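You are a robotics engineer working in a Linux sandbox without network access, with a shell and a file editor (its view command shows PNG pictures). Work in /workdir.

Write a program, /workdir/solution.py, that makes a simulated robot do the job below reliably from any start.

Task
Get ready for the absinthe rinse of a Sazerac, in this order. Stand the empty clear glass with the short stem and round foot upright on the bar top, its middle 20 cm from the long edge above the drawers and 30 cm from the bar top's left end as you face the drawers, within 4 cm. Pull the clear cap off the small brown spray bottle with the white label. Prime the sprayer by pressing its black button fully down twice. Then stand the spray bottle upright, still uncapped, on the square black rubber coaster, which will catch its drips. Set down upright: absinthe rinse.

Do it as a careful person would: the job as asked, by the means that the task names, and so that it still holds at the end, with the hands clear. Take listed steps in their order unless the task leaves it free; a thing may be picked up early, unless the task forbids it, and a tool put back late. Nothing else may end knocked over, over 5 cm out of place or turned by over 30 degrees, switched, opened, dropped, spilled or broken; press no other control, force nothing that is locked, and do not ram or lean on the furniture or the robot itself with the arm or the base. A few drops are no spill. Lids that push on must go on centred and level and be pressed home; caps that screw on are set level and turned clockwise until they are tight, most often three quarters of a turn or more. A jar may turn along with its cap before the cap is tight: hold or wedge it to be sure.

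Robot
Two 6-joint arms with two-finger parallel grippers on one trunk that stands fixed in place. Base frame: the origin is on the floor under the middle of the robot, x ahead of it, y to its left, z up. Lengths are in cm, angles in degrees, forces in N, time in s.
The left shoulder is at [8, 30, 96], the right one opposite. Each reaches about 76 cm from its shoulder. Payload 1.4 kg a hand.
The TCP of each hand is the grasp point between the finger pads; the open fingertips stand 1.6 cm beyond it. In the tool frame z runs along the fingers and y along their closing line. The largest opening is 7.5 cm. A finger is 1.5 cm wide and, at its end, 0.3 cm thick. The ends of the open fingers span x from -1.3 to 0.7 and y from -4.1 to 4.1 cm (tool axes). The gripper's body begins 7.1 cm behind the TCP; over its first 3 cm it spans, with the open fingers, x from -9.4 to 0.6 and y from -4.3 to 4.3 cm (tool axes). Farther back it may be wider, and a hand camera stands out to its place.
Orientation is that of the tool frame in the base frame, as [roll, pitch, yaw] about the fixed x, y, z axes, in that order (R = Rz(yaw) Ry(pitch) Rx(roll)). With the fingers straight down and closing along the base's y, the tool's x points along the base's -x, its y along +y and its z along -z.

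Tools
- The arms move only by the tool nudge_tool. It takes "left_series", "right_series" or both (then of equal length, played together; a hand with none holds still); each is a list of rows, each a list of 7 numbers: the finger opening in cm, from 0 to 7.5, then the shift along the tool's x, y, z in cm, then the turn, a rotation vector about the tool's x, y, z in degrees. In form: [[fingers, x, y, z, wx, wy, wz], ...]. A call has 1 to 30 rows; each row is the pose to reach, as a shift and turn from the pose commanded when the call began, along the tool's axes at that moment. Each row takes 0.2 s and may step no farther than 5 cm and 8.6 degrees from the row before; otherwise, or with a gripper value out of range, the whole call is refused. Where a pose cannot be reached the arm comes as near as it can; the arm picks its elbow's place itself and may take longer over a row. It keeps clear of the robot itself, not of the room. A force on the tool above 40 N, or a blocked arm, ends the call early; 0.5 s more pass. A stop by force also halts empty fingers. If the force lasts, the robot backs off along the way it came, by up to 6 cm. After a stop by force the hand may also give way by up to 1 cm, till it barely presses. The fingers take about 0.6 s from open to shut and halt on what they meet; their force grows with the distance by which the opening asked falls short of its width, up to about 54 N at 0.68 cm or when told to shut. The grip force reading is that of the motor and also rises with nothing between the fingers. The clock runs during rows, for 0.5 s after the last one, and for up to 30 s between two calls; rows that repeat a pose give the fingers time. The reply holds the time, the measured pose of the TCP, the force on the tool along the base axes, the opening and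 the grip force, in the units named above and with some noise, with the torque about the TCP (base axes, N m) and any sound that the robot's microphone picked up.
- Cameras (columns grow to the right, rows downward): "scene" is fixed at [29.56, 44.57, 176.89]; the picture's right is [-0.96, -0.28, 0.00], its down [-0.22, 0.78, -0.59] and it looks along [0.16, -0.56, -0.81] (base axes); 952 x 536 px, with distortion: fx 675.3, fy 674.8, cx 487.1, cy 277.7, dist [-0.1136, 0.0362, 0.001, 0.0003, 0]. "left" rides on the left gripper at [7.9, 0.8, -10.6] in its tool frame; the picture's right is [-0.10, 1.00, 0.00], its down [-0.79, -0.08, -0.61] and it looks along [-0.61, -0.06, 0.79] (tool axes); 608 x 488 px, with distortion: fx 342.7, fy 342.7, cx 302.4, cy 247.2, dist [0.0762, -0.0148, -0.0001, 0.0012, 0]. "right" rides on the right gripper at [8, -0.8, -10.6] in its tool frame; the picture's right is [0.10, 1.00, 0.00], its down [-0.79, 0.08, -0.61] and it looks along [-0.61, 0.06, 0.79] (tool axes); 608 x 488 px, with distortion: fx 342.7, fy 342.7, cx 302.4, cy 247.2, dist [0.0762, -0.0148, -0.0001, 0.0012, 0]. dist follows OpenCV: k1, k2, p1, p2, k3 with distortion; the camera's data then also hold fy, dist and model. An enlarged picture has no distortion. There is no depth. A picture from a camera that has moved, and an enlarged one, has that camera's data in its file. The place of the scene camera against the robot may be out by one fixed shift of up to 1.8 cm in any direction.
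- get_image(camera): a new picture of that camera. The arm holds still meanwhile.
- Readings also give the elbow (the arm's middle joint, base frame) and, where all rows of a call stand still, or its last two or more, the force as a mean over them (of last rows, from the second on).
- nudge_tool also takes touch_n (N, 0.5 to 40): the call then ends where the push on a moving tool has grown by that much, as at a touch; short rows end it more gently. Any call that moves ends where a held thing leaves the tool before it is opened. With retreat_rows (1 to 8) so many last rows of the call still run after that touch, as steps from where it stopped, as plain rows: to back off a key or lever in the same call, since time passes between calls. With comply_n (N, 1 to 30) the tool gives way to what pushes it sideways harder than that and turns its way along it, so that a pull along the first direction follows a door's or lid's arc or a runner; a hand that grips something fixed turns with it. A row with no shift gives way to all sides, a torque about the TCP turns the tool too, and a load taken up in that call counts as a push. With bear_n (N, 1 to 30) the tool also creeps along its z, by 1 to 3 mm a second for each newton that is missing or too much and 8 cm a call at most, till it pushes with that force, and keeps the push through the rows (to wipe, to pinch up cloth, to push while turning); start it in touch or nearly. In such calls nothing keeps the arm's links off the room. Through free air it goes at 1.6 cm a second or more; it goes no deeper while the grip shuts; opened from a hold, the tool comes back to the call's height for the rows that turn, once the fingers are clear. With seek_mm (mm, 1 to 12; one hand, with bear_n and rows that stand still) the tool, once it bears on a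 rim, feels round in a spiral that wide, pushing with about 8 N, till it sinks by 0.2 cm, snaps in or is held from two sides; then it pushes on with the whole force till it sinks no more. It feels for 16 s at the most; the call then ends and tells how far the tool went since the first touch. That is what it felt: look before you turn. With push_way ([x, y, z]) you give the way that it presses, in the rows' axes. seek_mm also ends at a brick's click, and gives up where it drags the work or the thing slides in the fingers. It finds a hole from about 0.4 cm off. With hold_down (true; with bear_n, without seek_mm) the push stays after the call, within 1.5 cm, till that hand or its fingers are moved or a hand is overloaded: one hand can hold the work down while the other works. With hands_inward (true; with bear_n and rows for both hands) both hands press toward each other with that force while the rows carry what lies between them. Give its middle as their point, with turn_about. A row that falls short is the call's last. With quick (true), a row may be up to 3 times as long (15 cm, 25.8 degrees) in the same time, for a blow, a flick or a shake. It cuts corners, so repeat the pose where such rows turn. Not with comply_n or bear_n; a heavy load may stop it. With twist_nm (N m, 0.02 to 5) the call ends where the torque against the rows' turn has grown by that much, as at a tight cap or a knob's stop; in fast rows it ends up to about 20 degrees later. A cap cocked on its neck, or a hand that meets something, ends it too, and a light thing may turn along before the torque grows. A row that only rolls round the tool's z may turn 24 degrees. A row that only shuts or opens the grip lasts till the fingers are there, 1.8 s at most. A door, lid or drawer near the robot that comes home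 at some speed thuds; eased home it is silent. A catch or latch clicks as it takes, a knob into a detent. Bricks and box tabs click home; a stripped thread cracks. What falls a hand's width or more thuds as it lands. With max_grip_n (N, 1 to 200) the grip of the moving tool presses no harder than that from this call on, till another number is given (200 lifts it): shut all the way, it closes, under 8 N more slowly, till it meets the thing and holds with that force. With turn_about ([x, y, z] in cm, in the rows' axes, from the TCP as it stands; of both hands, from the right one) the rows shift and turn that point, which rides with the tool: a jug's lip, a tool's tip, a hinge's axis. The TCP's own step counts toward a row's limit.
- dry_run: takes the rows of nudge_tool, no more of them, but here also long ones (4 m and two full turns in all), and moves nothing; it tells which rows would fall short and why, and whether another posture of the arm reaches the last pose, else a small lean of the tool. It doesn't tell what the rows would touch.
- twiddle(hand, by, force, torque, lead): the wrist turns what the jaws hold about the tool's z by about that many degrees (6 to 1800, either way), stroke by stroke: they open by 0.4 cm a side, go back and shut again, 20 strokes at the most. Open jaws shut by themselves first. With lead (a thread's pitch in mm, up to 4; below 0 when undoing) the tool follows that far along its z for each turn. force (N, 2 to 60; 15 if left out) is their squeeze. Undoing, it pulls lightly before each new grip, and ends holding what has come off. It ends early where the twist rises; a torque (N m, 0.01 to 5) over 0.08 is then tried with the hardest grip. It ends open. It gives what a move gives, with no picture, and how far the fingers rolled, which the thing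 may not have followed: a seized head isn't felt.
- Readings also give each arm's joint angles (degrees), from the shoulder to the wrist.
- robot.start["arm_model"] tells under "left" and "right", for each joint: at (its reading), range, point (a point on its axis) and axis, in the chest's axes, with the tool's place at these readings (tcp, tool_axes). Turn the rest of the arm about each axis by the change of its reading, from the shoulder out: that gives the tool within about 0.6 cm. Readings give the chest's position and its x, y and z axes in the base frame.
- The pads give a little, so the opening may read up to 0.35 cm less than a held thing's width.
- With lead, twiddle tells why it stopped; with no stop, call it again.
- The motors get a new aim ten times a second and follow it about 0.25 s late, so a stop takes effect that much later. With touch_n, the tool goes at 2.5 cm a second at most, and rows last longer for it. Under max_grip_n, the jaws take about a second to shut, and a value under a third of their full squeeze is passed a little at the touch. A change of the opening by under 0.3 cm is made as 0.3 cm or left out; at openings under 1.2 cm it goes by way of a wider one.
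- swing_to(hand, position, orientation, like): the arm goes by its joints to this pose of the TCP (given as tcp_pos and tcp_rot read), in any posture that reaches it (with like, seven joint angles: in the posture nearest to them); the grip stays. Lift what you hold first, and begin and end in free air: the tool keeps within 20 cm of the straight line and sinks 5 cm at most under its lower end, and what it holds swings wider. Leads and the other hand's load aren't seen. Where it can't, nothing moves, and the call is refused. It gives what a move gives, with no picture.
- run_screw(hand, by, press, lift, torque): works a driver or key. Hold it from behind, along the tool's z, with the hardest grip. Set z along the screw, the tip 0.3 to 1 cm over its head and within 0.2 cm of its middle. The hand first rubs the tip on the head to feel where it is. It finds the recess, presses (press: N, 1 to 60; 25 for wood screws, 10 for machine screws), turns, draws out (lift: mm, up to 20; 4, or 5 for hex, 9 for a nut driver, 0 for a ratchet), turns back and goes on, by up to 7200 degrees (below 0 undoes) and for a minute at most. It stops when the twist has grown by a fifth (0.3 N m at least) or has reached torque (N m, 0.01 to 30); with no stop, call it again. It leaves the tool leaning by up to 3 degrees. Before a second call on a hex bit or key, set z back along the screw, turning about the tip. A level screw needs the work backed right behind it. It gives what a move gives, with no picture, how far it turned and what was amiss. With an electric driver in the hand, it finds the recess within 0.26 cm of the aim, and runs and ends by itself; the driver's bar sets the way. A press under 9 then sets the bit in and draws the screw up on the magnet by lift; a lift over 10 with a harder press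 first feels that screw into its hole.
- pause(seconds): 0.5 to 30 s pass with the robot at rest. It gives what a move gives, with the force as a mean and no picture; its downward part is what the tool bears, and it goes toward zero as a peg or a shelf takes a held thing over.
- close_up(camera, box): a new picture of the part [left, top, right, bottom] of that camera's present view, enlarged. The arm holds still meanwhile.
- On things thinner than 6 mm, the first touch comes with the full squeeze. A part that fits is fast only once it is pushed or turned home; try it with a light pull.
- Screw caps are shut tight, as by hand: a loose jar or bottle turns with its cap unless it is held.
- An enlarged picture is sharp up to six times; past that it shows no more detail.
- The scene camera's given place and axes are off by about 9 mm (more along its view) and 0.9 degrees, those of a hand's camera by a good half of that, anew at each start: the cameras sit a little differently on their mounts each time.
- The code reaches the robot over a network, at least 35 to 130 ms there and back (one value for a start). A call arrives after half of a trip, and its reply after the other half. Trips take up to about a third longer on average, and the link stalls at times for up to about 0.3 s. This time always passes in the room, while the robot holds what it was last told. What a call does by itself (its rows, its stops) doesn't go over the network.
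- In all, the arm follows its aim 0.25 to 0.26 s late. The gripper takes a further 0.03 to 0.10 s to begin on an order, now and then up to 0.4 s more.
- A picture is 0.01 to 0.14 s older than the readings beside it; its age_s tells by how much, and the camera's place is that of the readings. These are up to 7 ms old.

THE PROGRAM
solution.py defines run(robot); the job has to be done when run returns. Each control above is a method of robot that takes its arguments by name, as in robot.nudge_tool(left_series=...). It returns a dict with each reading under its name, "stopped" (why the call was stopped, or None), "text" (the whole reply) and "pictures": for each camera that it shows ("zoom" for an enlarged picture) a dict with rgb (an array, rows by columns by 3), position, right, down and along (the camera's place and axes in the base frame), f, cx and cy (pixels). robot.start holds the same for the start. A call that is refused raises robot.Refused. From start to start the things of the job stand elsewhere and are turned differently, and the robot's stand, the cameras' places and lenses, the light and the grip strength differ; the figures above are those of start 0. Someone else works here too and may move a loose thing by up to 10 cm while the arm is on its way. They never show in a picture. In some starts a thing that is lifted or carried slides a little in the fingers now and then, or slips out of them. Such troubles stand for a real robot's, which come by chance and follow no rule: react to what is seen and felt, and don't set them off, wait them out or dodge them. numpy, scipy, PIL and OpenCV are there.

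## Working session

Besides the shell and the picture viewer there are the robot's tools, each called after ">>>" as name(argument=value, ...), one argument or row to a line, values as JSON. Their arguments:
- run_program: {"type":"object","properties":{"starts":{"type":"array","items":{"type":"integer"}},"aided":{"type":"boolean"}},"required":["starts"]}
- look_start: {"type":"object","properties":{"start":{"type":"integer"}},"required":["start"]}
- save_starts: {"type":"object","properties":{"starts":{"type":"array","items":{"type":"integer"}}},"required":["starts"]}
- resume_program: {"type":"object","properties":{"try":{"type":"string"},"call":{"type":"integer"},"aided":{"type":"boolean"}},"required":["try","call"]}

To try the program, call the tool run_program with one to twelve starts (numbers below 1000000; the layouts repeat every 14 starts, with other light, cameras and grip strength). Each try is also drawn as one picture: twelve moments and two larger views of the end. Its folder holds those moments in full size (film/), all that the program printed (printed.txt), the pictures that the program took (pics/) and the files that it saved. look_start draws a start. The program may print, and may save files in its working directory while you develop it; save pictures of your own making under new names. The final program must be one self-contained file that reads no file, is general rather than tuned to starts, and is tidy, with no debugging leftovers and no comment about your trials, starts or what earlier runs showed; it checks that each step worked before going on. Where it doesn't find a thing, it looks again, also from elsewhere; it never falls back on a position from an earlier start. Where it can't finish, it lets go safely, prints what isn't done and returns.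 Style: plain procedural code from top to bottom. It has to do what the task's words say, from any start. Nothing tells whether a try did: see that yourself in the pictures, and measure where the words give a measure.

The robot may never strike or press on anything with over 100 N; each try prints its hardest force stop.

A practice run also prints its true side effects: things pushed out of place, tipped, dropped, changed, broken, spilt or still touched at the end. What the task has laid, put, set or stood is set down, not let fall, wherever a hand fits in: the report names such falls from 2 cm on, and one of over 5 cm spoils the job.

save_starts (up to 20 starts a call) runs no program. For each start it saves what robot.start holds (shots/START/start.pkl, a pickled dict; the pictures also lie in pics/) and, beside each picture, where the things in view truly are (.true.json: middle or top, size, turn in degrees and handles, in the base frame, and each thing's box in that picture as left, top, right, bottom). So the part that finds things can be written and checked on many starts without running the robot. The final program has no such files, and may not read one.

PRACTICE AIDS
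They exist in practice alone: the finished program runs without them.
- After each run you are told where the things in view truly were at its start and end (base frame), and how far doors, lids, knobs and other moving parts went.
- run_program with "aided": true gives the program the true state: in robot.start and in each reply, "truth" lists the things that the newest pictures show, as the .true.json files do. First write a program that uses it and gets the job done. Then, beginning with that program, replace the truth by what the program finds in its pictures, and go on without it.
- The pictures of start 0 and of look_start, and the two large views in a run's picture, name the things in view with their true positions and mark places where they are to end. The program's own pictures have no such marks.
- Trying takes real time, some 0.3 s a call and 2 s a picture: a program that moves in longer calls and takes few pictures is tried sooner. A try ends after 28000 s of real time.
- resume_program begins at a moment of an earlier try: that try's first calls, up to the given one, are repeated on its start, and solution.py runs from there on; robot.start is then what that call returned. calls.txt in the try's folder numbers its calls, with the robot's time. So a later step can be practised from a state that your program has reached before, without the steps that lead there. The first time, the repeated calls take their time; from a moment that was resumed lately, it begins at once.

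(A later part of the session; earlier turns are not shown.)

View /workdir/pics/m0.png

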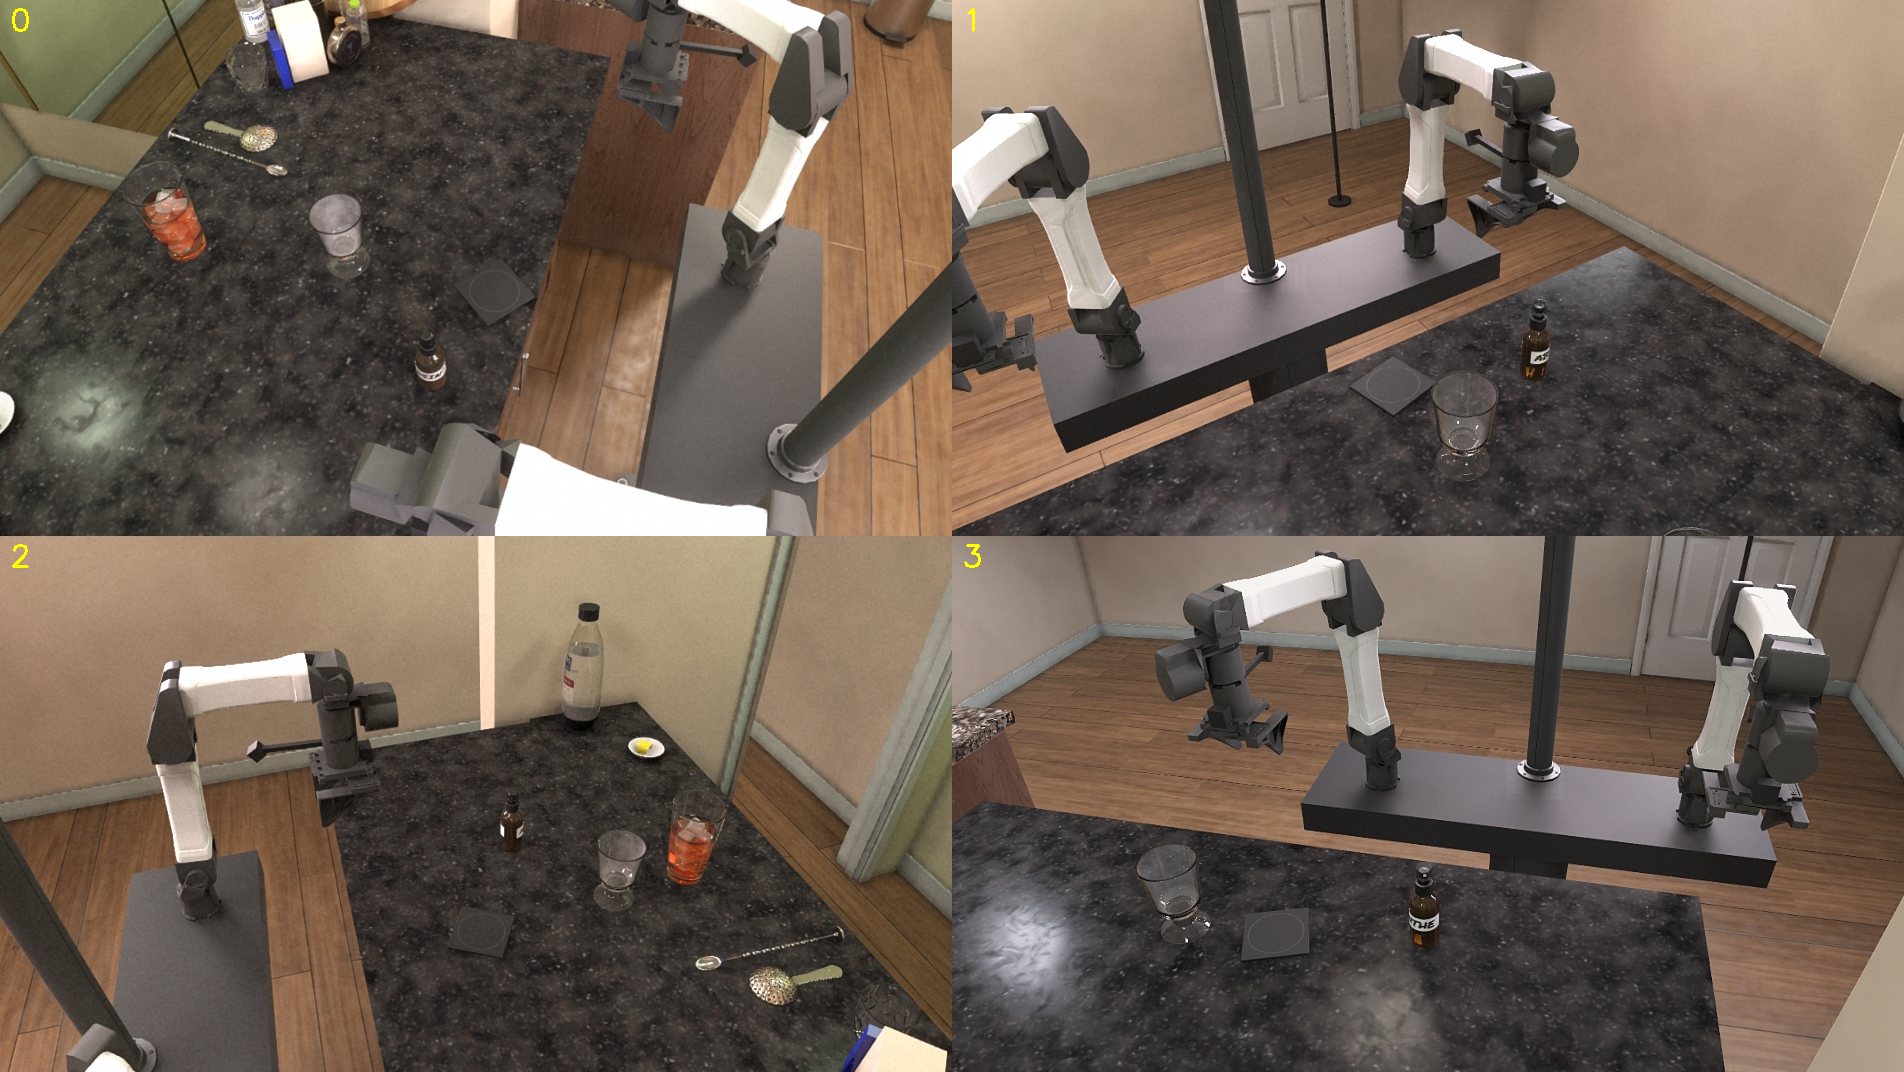

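View /workdir/pics/m1.png

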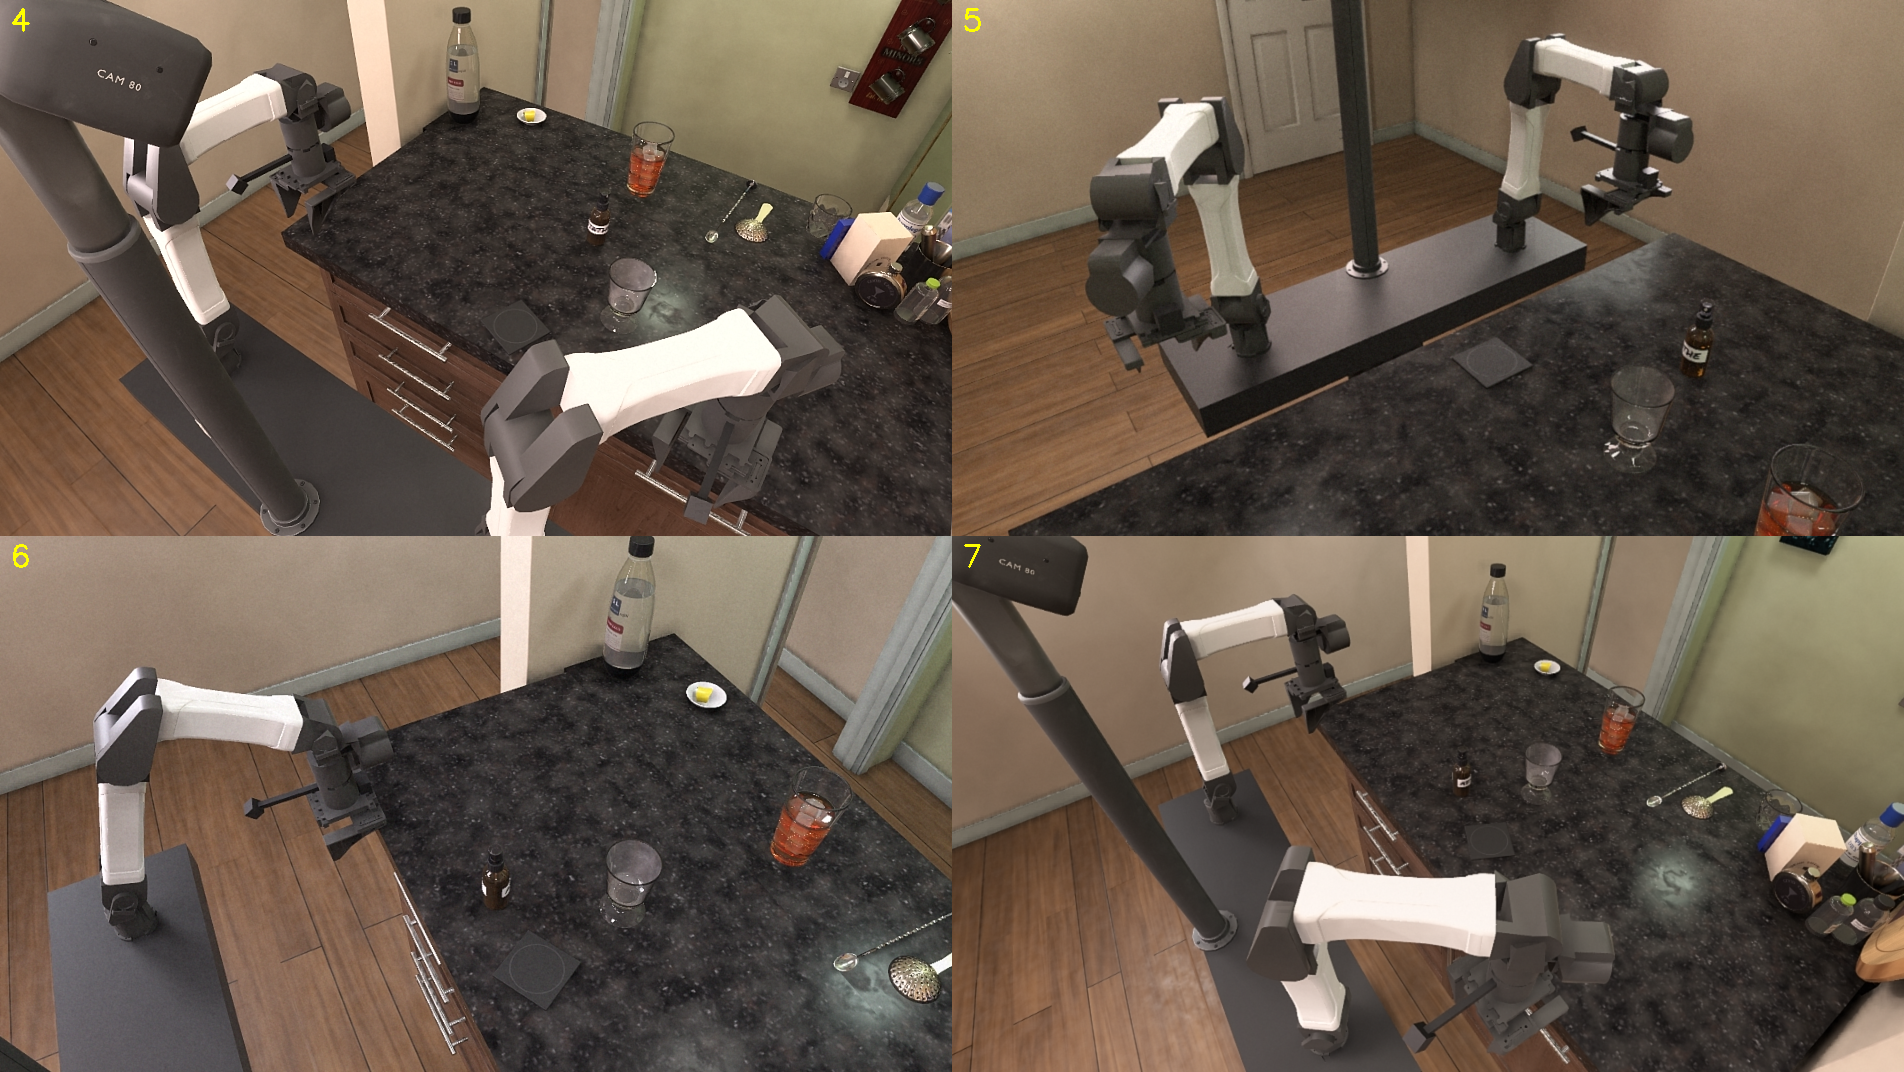

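View /workdir/pics/m2.png

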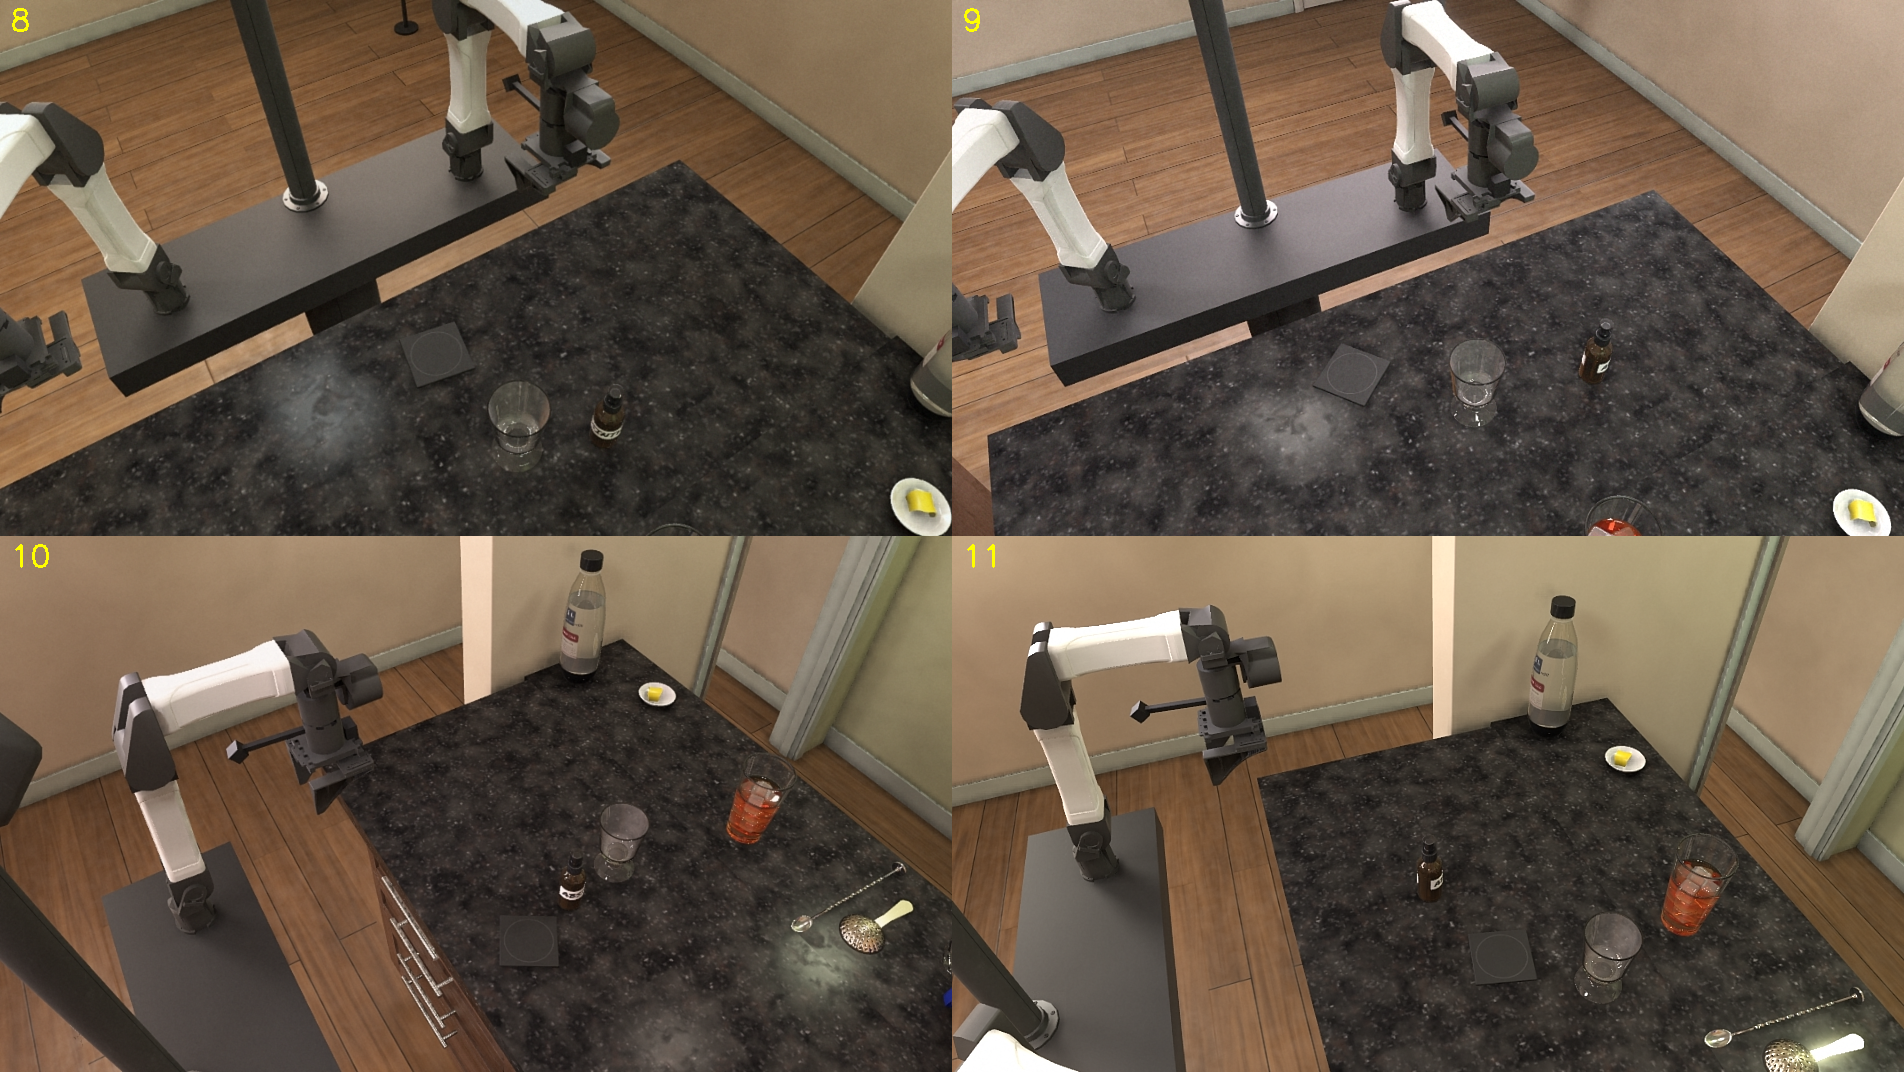

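View /workdir/pics/m3.png

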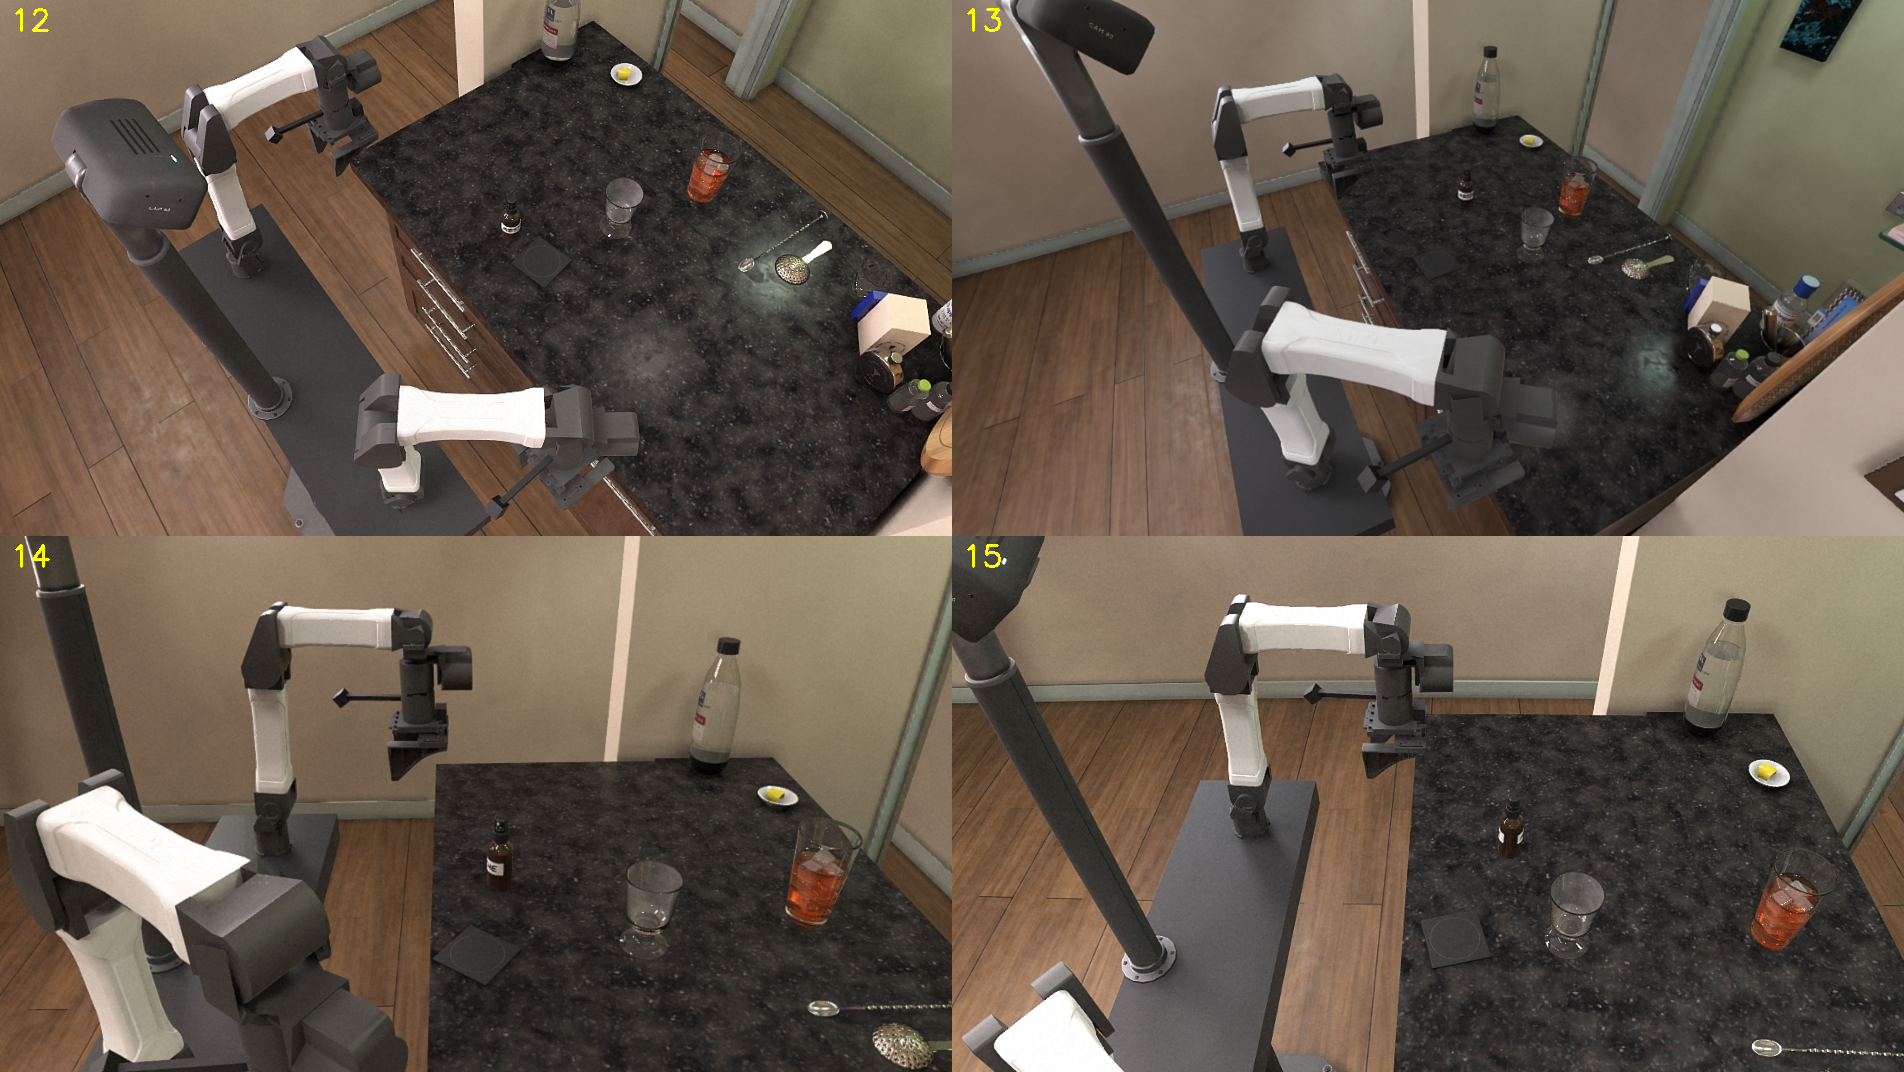

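```bash
cd /workdir && python3 -c "import torch" 2>&1; pip list 2>/dev/null | head -50; which gcc g++ cc clang
cat > solution.py <<'EOF'
import numpy as np, cv2, pickle
def proj(p, X):
    d=np.asarray(X,float)-p['position']
    x=d@p['right']/(d@p['along']); y=d@p['down']/(d@p['along'])
    k=p.get('dist',np.zeros(5)); r2=x*x+y*y; s=1+k[0]*r2+k[1]*r2*r2
    return np.array([p['f']*x*s+p['cx'],p.get('fy',p['f'])*y*s+p['cy']])
def run(robot):
    s=robot.start
    print([k for k in s])
    T={t['name']:t for t in s['truth']} if isinstance(s['truth'],list) else s['truth']
    print(s['truth'])
    p=s['pictures']['scene']
    out={}
    tg={'glass':(T['footed glass']['centre'],65),'bottle':(T['absinthe atomiser']['centre'],65),'coaster':(T['rubber coaster']['centre'],65),
        'left':(np.array(s['left_tcp_pos'])+[0,0,9],120),'right':(np.array(s['right_tcp_pos'])+[0,0,9],120)}
    for n,(c,h) in tg.items():
        u=proj(p,c)
        box=[int(max(0,u[0]-h)),int(max(0,u[1]-h)),int(min(951,u[0]+h)),int(min(535,u[1]+h))]
        try:
            r=robot.close_up(camera='scene',box=box)
        except Exception as e:
            print(n,e); continue
        print(n,box,r['text'][:300],{k:(v.shape if k=='rgb' else v) for k,v in r['pictures']['zoom'].items()}, list(r['pictures']))
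        out[n]=r['pictures']['zoom']
    r=robot.nudge_tool(left_series=[[7.5,0,0,-2,0,0,0],[7.5,0,0,-4,0,0,0]])
    print(r['text'],list(r['pictures']),list(r))
    r=robot.get_image(camera='left')
    print(r['text'],list(r['pictures']),list(r))
    r=robot.dry_run(left_series=[[7.5,0,0,0,0,-60,0],[7.5,0,0,80,0,-60,0]])
    print(r)
    pickle.dump(out,open('zooms.pkl','wb'))
EOF
```

```text
Traceback (most recent call last):
  File "<string>", line 1, in <module>
    import torch
ModuleNotFoundError: No module named 'torch'which: no gcc in (/usr/local/sbin:/usr/local/bin:/usr/sbin:/usr/bin:/sbin:/bin)
which: no g++ in (/usr/local/sbin:/usr/local/bin:/usr/sbin:/usr/bin:/sbin:/bin)
which: no cc in (/usr/local/sbin:/usr/local/bin:/usr/sbin:/usr/bin:/sbin:/bin)
which: no clang in (/usr/local/sbin:/usr/local/bin:/usr/sbin:/usr/bin:/sbin:/bin)
```

>>> run_program(
  starts=[14,5,3],
  aided=true,
)

```text
start 14: the program ran to its end; ended at 2 s after 8 calls; force stops 0; side effects: none; picture: runs/002_start14/film.png
truly, at the start (base frame, cm): footed glass middle [66.8, -8.4, 98.8], turned 116.0 degrees; bar top top [74.8, -10.0, 93.0], turned -90.0 degrees; absinthe atomiser middle [47.6, 6.7, 98.2], turned -47.0 degrees; atomiser button middle [47.6, 6.7, 104.3], slid to -0.0 (shut 0.0, open 0.4); rubber coaster middle [43.5, -9.6, 93.2], turned 52.0 degrees; atomiser cap middle [47.6, 6.7, 104.1], turned -47.0 degrees; top left bar cupboard drawer middle [62.1, 20.0, 77.7], slid to 0.0 (shut 0.0, open 45.5)
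truly, at the end (base frame, cm): footed glass middle [66.8, -8.4, 98.8], turned 116.0 degrees; bar top top [74.8, -10.0, 93.0], turned -90.0 degrees; absinthe atomiser middle [47.6, 6.7, 98.2], turned -47.0 degrees; atomiser button middle [47.6, 6.7, 104.3], slid to -0.0 (shut 0.0, open 0.4); rubber coaster middle [43.5, -9.6, 93.2], turned 52.0 degrees; atomiser cap middle [47.6, 6.7, 104.1], turned -47.0 degrees; top left bar cupboard drawer middle [62.1, 20.0, 77.7], slid to 0.0 (shut 0.0, open 45.5)
truly, parts that move: atomiser button slides from 0 (shut) to 4 (open) mm: -0 at the start, -0 to -0 on the way, -0 at the end; top left bar cupboard drawer slides from 0 (shut) to 455 (open) mm: 0 at the start, 0 to 0 on the way, 0 at the end
s the arm can: row 1 (row 1: joint 4 at its end (1 is at the shoulder); short by 1.9 cm and 0.0 degrees)
right_tcp_pos: [23.82, -46.09, 103.43]
right_tcp_rot: [179.9, 0.4, 179.7]
right_contact_force: [0.6, -0.7, -0.1]
right_moment: [-0.01, -0.02, 0.01]
right_grip_width: 7.49
right_finger_force: 0.1
right_joint angles: [-36.2, 1.3, 0.0, 90.8, 87.6, 89.7, -35.9]
right_elbow: [8.1, -31.49, 122.4]
left joints allow a turn about the tool's z of: [120.0, -120.0]
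chest position: [0.02, 0.0, 95.98]
chest axes: [[1.0, 0.0, 0.0], [0.0, 1.0, 0.0], [0.0, 0.0, 1.0]] [] ['stopped', 'text', 'time_s', 'left_tcp_pos', 'left_tcp_rot', 'left_contact_force', 'left_moment', 'left_grip_width', 'left_finger_force', 'left_joint angles', 'left_elbow', 'left hand out of reach, approached as far as the arm can', 'right_tcp_pos', 'right_tcp_rot', 'right_contact_force', 'right_moment', 'right_grip_width', 'right_finger_force', 'right_joint angles', 'right_elbow', "left joints allow a turn about the tool's z of", 'chest position', 'chest axes', 'truth', 'pictures']
taken ['left'] ['stopped', 'text', 'taken', 'truth', 'pictures']
{'stopped': None, 'text': "left hand would fall short: row 2 (row 2: the arm would meet the robot's body; short by 65.5 cm and 0.0 degrees; no clear posture reaches the last pose from here)", 'left hand would fall short': "row 2 (row 2: the arm would meet the robot's body; short by 65.5 cm and 0.0 degrees; no clear posture reaches the last pose from here)", 'truth': [{'name': 'footed glass', 'centre': [66.8, -8.4, 98.8], 'size': [7.7, 7.5, 11.6], 'yaw': 116.0, 'tilt': 0, 'foot_top_z': [93.0, 104.6]}, {'name': 'bar top', 'top': [74.8, -10.0, 93.0], 'size': [121.0, 74.5], 'yaw': -90.0}, {'name': 'absinthe atomiser', 'centre': [47.6, 6.7, 98.2], 'size': [3.9, 3.9, 10.5], 'yaw': -47.0, 'tilt': 0, 'foot_top_z': [93.0, 103.5]}, {'name': 'atomiser button', 'centre': [47.6, 6.7, 104.3], 'handles': [[47.6, 6.7, 104.8]], 'moves': 'slides', 'axis': [0.0, 0.0, -1.0], 'now': -0.0, 'shut_open': [0.0, 0.4]}, {'name': 'rubber coaster', 'centre': [43.5, -9.6, 93.2], 'size': [8.8, 8.8, 0.4], 'yaw': 52.0, 'tilt': 0, 'foot_top_z': [93.0, 93.4]}, {'name': 'atomiser cap', 'centre': [47.6, 6.7, 104.1], 'size': [2.0, 2.0, 2.2], 'yaw': -47.0, 'tilt': 0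, 'foot_top_z': [103.0, 105.3]}, {'name': 'top left bar cupboard drawer', 'centre': [62.1, 20.0, 77.7], 'handles': [[38.5, 20.0, 79.5]], 'moves': 'slides', 'axis': [-1.0, 0.0, 0.0], 'now': 0.0, 'shut_open': [0.0, 45.5]}], 'pictures': {}}

start 5: the program ran to its end; ended at 1 s after 8 calls; force stops 0; side effects: none; picture: runs/002_start5/film.png
truly, at the start (base frame, cm): footed glass middle [66.8, -3.3, 98.8], turned 110.0 degrees; bar top top [69.8, -10.0, 93.0], turned -90.0 degrees; absinthe atomiser middle [61.4, 17.1, 98.2], turned 19.0 degrees; atomiser button middle [61.4, 17.1, 104.3], slid to -0.0 (shut 0.0, open 0.4); rubber coaster middle [41.7, -5.3, 93.2], turned 178.0 degrees; atomiser cap middle [61.4, 17.1, 104.1], turned 19.0 degrees; top left bar cupboard drawer middle [57.1, 20.0, 77.7], slid to 0.0 (shut 0.0, open 45.5); right bar cupboard drawer middle [57.1, -40.0, 77.7], slid to 0.0 (shut 0.0, open 45.5)
truly, at the end (base frame, cm): footed glass middle [66.8, -3.3, 98.8], turned 110.0 degrees; bar top top [69.8, -10.0, 93.0], turned -90.0 degrees; absinthe atomiser middle [61.4, 17.1, 98.2], turned 19.0 degrees; atomiser button middle [61.4, 17.1, 104.3], slid to -0.0 (shut 0.0, open 0.4); rubber coaster middle [41.7, -5.3, 93.2], turned 178.0 degrees; atomiser cap middle [61.4, 17.1, 104.1], turned 19.0 degrees; top left bar cupboard drawer middle [57.1, 20.0, 77.7], slid to 0.0 (shut 0.0, open 45.5); right bar cupboard drawer middle [57.1, -40.0, 77.7], slid to 0.0 (shut 0.0, open 45.5)
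truly, parts that move: atomiser button slides from 0 (shut) to 4 (open) mm: -0 at the start, -0 to -0 on the way, -0 at the end; top left bar cupboard drawer slides from 0 (shut) to 455 (open) mm: 0 at the start, 0 to 0 on the way, 0 at the end; right bar cupboard drawer slides from 0 (shut) to 455 (open) mm: 0 at the start, 0 to 0 on the way, 0 at the end
act_force: [0.3, -0.2, 0.5]
right_moment: [-0.03, 0.0, -0.01]
right_grip_width: 7.51
right_finger_force: 0.1
right_joint angles: [-36.2, 1.4, 0.0, 90.8, 87.6, 90.4, -35.9]
right_elbow: [8.08, -31.6, 122.39]
left joints allow a turn about the tool's z of: [120.0, -120.0]
chest position: [0.02, -0.0, 96.0]
chest axes: [[1.0, 0.0, 0.0], [0.0, 1.0, 0.0], [0.0, 0.0, 1.0]] [] ['stopped', 'text', 'time_s', 'left_tcp_pos', 'left_tcp_rot', 'left_contact_force', 'left_moment', 'left_grip_width', 'left_finger_force', 'left_joint angles', 'left_elbow', 'left hand out of reach, approached as far as the arm can', 'right_tcp_pos', 'right_tcp_rot', 'right_contact_force', 'right_moment', 'right_grip_width', 'right_finger_force', 'right_joint angles', 'right_elbow', "left joints allow a turn about the tool's z of", 'chest position', 'chest axes', 'truth', 'pictures']
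taken ['left'] ['stopped', 'text', 'taken', 'truth', 'pictures']
{'stopped': None, 'text': "left hand would fall short: row 2 (row 2: the arm would meet the robot's body; short by 65.5 cm and 0.0 degrees; no clear posture reaches the last pose from here)", 'left hand would fall short': "row 2 (row 2: the arm would meet the robot's body; short by 65.5 cm and 0.0 degrees; no clear posture reaches the last pose from here)", 'truth': [{'name': 'footed glass', 'centre': [66.8, -3.3, 98.8], 'size': [7.7, 7.5, 11.6], 'yaw': 110.0, 'tilt': 0, 'foot_top_z': [93.0, 104.6]}, {'name': 'bar top', 'top': [69.8, -10.0, 93.0], 'size': [121.0, 74.5], 'yaw': -90.0}, {'name': 'absinthe atomiser', 'centre': [61.4, 17.1, 98.2], 'size': [3.9, 3.9, 10.5], 'yaw': 19.0, 'tilt': 0, 'foot_top_z': [93.0, 103.5]}, {'name': 'atomiser button', 'centre': [61.4, 17.1, 104.3], 'handles': [[61.4, 17.1, 104.8]], 'moves': 'slides', 'axis': [0.0, 0.0, -1.0], 'now': -0.0, 'shut_open': [0.0, 0.4]}, {'name': 'rubber coaster', 'centre': [41.7, -5.3, 93.2], 'size': [8.8, 8.8, 0.4], 'yaw': 178.0, 'tilt': 0, 'foot_top_z': [93.0, 93.4]}, {'name': 'atomiser cap', 'centre': [61.4, 17.1, 104.1], 'size': [2.0, 2.0, 2.2], 'yaw': 19.0, 'tilt': 0, 'foot_top_z': [103.0, 105.3]}, {'name': 'top left bar cupboard drawer', 'centre': [57.1, 20.0, 77.7], 'handles': [[33.5, 20.0, 79.5]], 'moves': 'slides', 'axis': [-1.0, 0.0, 0.0], 'now': 0.0, 'shut_open': [0.0, 45.5]}, {'name': 'right bar cupboard drawer', 'centre': [57.1, -40.0, 77.7], 'handles': [[33.5, -40.0, 79.5]], 'moves': 'slides', 'axis': [-1.0, 0.0, 0.0], 'now': 0.0, 'shut_open': [0.0, 45.5]}], 'pictures': {}}

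start 3: the program ran to its end; ended at 1 s after 8 calls; force stops 0; side effects: none; picture: runs/002_start3/film.png
truly, at the start (base frame, cm): footed glass middle [57.7, -43.2, 98.8], turned 69.0 degrees; bar top top [74.8, -35.0, 93.0], turned -90.0 degrees; absinthe atomiser middle [52.7, -10.9, 98.2], turned 115.0 degrees; atomiser button middle [52.7, -10.9, 104.3], slid to -0.0 (shut 0.0, open 0.4); rubber coaster middle [56.3, -30.5, 93.2], turned 21.0 degrees; atomiser cap middle [52.7, -10.9, 104.1], turned 115.0 degrees
truly, at the end (base frame, cm): footed glass middle [57.7, -43.2, 98.8], turned 69.0 degrees; bar top top [74.8, -35.0, 93.0], turned -90.0 degrees; absinthe atomiser middle [52.7, -10.9, 98.2], turned 115.0 degrees; atomiser button middle [52.7, -10.9, 104.3], slid to -0.0 (shut 0.0, open 0.4); rubber coaster middle [56.3, -30.5, 93.2], turned 21.0 degrees; atomiser cap middle [52.7, -10.9, 104.1], turned 115.0 degrees
truly, parts that move: atomiser button slides from 0 (shut) to 4 (open) mm: -0 at the start, -0 to -0 on the way, -0 at the end
ft_grip_width: 7.49
left_finger_force: 0.0
left_joint angles: [0.0, 4.9, 0.0, 87.4, 87.7, 89.7, -0.2]
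left_elbow: [10.3, 30.0, 122.3]
left hand out of reach, approached as far as the arm can: row 1 (row 1: joint 4 at its end (1 is at the shoulder); short by 1.9 cm and 0.0 degrees)
right_tcp_pos: [24.35, -46.81, 103.44]
right_tcp_rot: [-178.1, 1.7, -180.0]
right_contact_force: [0.3, -0.2, 0.7]
right_moment: [-0.01, -0.03, 0.02]
right_grip_width: 7.49
right_finger_force: 0.1
right_joint angles: [-36.2, 1.2, 0.0, 90.6, 85.7, 90.5, -36.2]
right_elbow: [8.1, -31.49, 122.39]
left joints allow a turn about the tool's z of: [120.0, -120.0]
chest position: [0.0, 0.02, 96.01]
chest axes: [[1.0, 0.0, 0.0], [0.0, 1.0, 0.0], [0.0, 0.0, 1.0]] [] ['stopped', 'text', 'time_s', 'left_tcp_pos', 'left_tcp_rot', 'left_contact_force', 'left_moment', 'left_grip_width', 'left_finger_force', 'left_joint angles', 'left_elbow', 'left hand out of reach, approached as far as the arm can', 'right_tcp_pos', 'right_tcp_rot', 'right_contact_force', 'right_moment', 'right_grip_width', 'right_finger_force', 'right_joint angles', 'right_elbow', "left joints allow a turn about the tool's z of", 'chest position', 'chest axes', 'truth', 'pictures']
taken ['left'] ['stopped', 'text', 'taken', 'truth', 'pictures']
{'stopped': None, 'text': "left hand would fall short: row 2 (row 2: the arm would meet the robot's body; short by 65.5 cm and 0.0 degrees; no clear posture reaches the last pose from here)", 'left hand would fall short': "row 2 (row 2: the arm would meet the robot's body; short by 65.5 cm and 0.0 degrees; no clear posture reaches the last pose from here)", 'truth': [{'name': 'footed glass', 'centre': [57.7, -43.2, 98.8], 'size': [7.7, 7.5, 11.6], 'yaw': 69.0, 'tilt': 0, 'foot_top_z': [93.0, 104.6]}, {'name': 'bar top', 'top': [74.8, -35.0, 93.0], 'size': [121.0, 74.5], 'yaw': -90.0}, {'name': 'absinthe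 atomiser', 'centre': [52.7, -10.9, 98.2], 'size': [3.9, 3.9, 10.5], 'yaw': 115.0, 'tilt': 0, 'foot_top_z': [93.0, 103.5]}, {'name': 'atomiser button', 'centre': [52.7, -10.9, 104.3], 'handles': [[52.7, -10.9, 104.8]], 'moves': 'slides', 'axis': [0.0, 0.0, -1.0], 'now': -0.0, 'shut_open': [0.0, 0.4]}, {'name': 'rubber coaster', 'centre': [56.3, -30.5, 93.2], 'size': [8.8, 8.8, 0.4], 'yaw': 21.0, 'tilt': 0, 'foot_top_z': [93.0, 93.4]}, {'name': 'atomiser cap', 'centre': [52.7, -10.9, 104.1], 'size': [2.0, 2.0, 2.2], 'yaw': 115.0, 'tilt': 0, 'foot_top_z': [103.0, 105.3]}], 'pictures': {}}
```

```bash
cd /workdir; ls -R runs/002_start14 | head -40; cat runs/002_start14/calls.txt; grep -n "^glass\|^left \[" runs/002_start14/printed.txt | cut -c1-700; python3 -c "
import pickle,cv2,numpy as np
ims=[]
for n in ['glass','bottle']:
    row=[]
    for s in [14,5,3]:
        z=pickle.load(open(f'runs/002_start{s}/zooms.pkl','rb'))
        row.append(cv2.resize(z[n]['rgb'][:,:,::-1],(620,620)))
    ims.append(np.hstack(row))
cv2.imwrite('pics/z.png',np.vstack(ims))
"
```

```text
runs/002_start14:
calls.txt
film
film.png
pics
printed.txt
solution.py
zooms.pkl

runs/002_start14/film:
00_0s.png
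01_0s.png
02_0s.png
03_0s.png
04_0s.png
05_0s.png
06_2s.png
07_2s.png
08_2s.png
09_2s.png
10_2s.png
11_2s.png

runs/002_start14/pics:
000_left.json
000_left.png
000_right.json
000_right.png
000_scene.json
000_scene.png
001_zoom.json
001_zoom.png
002_zoom.json
002_zoom.png
003_zoom.json
003_zoom.png
004_zoom.json
004_zoom.png
005_zoom.json
005_zoom.png
1 0.1 s close_up
2 0.2 s close_up
3 0.3 s close_up
4 0.5 s close_up
5 0.6 s close_up
6 1.4 s nudge_tool
7 1.5 s get_image
8 1.6 s dry_run
3:glass [586, 309, 716, 439] 4.04 times; it has an f, cx and cy of its own {'position': array([ 40.  , -80.41, 156.53]), 'right': array([ 0.9984, -0.0561,  0.    ]), 'down': array([-0.028 , -0.4983, -0.8665]), 'along': array([ 0.0486,  0.8652, -0.4991]), 'f': 2727.4, 'cx': -195.2, 'cy': -127.0, 'age_s': 0.116, 'rgb': (537, 952, 3)} ['zoom']
6:left [277, 63, 517, 303] 2.19 times; it has an f, cx and cy of its own {'position': array([ 40.  , -80.41, 156.53]), 'right': array([ 0.9984, -0.0561,  0.    ]), 'down': array([-0.028 , -0.4983, -0.8665]), 'along': array([ 0.0486,  0.8652, -0.4991]), 'f': 1475.7, 'cx': 677.9, 'cy': 480.9, 'age_s': 0.109, 'rgb': (537, 952, 3)} ['zoom']
```

View /workdir/pics/z.png

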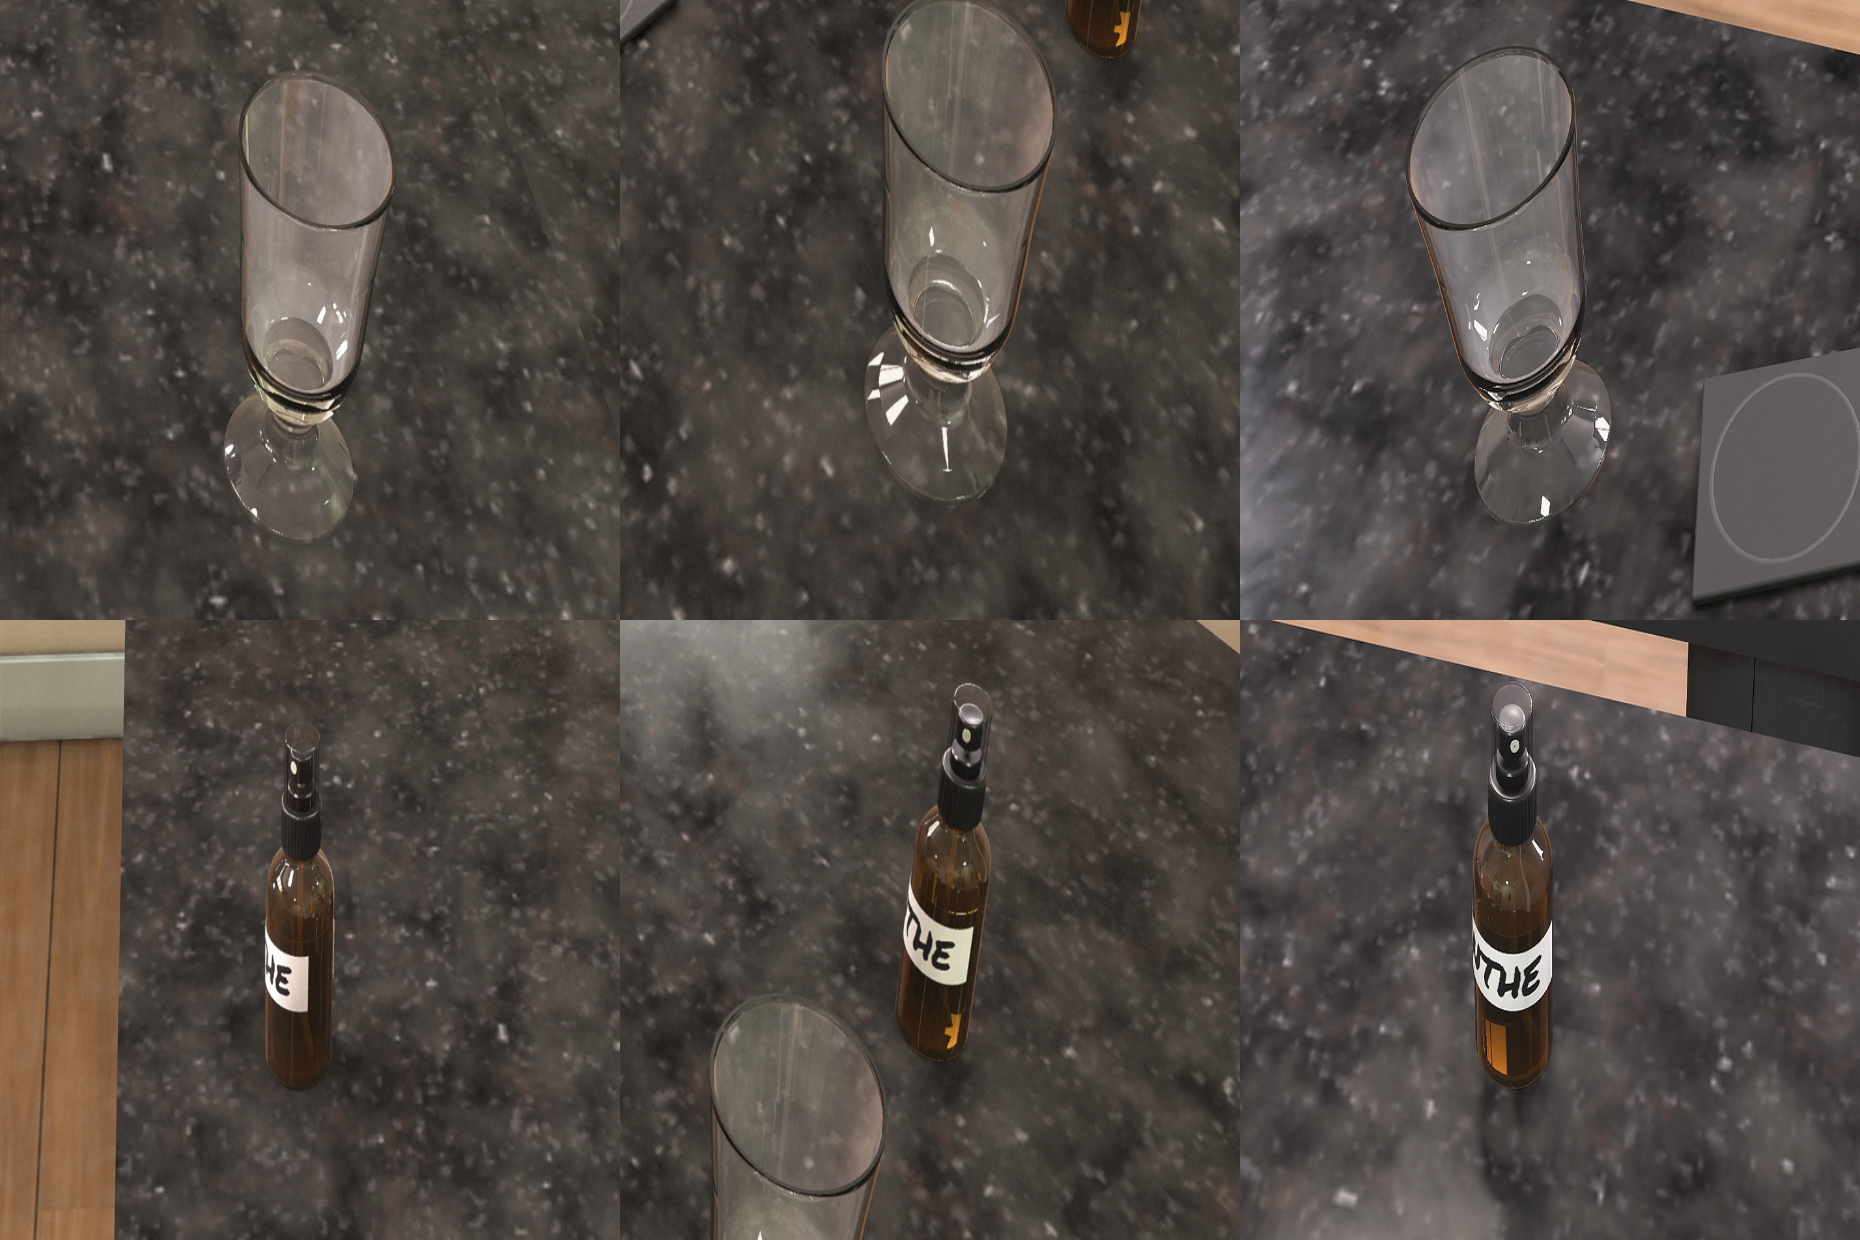

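```bash
mkdir -p /workdir/dev && cd /workdir && cat > dev/util.py <<'EOF'
import numpy as np, cv2, pickle, json, glob
def proj(p, X):
    d=np.asarray(X,float)-np.asarray(p['position'])
    z=d@np.asarray(p['along'])
    x=d@np.asarray(p['right'])/z; y=d@np.asarray(p['down'])/z
    k=p.get('dist',np.zeros(5)); r2=x*x+y*y; s=1+k[0]*r2+k[1]*r2*r2
    xd=x*s+2*k[2]*x*y+k[3]*(r2+2*x*x); yd=y*s+k[2]*(r2+2*y*y)+2*k[3]*x*y
    return np.stack([p['f']*xd+p['cx'],p.get('fy',p['f'])*yd+p['cy']],-1)
def loadpic(path):
    p=json.load(open(path.replace('.png','.json')))
    p={k:(np.array(v) if isinstance(v,list) else v) for k,v in p.items()}
    p['rgb']=cv2.imread(path)[:,:,::-1].copy()
    return p
def circle(c,r,n=72):
    a=np.linspace(0,2*np.pi,n,endpoint=False)
    return np.stack([c[0]+r*np.cos(a),c[1]+r*np.sin(a),np.full(n,c[2])],1)
def poly(im,uv,col,closed=True,s=1.0):
    cv2.polylines(im,[np.round((np.asarray(uv)*s+(s-1)/2)*16).astype(np.int32)],closed,col,1,cv2.LINE_AA,4)
def plane_view(p,origin,ex,ey,x0,x1,y0,y1,res):
    xs=np.arange(x0,x1,1/res); ys=np.arange(y1,y0,-1/res)
    X,Y=np.meshgrid(xs,ys)
    uv=proj(p,np.asarray(origin)+X[...,None]*np.asarray(ex)+Y[...,None]*np.asarray(ey)).astype(np.float32)
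    return cv2.remap(p['rgb'][:,:,::-1],uv[...,0],uv[...,1],cv2.INTER_CUBIC)
def grid(im,x0,x1,y0,y1,res,step=1):
    o=im.copy()
    for x in np.arange(np.ceil(x0/step)*step,x1,step):
        u=int((x-x0)*res); cv2.line(o,(u,0),(u,im.shape[0]),(0,255,0),1); 
    for y in np.arange(np.ceil(y0/step)*step,y1,step):
        v=int((y1-y)*res); cv2.line(o,(0,v),(im.shape[1],v),(0,255,0),1)
    o=cv2.addWeighted(im,0.8,o,0.2,0)
    for x in np.arange(np.ceil(x0/step)*step,x1,step): cv2.putText(o,'%g'%x,(int((x-x0)*res)+2,12),0,0.4,(0,255,255),1)
    for y in np.arange(np.ceil(y0/step)*step,y1,step): cv2.putText(o,'%g'%y,(2,int((y1-y)*res)-2),0,0.4,(0,255,255),1)
    return o
EOF
python3 -c "
import sys; sys.path.insert(0,'dev')
from util import *
z=pickle.load(open('runs/002_start14/zooms.pkl','rb')); z3=pickle.load(open('runs/002_start3/zooms.pkl','rb'));z5=pickle.load(open('runs/002_start5/zooms.pkl','rb'))
ims=[z['left'],z3['right'],z5['left'],z3['left']]
ims=[cv2.resize(cv2.convertScaleAbs(i['rgb'][:,:,::-1],alpha=1.4),(952,537)) for i in ims]
cv2.imwrite('pics/z.png',np.vstack([np.hstack(ims[:2]),np.hstack(ims[2:])]))
"
```

```text
(no output)
```

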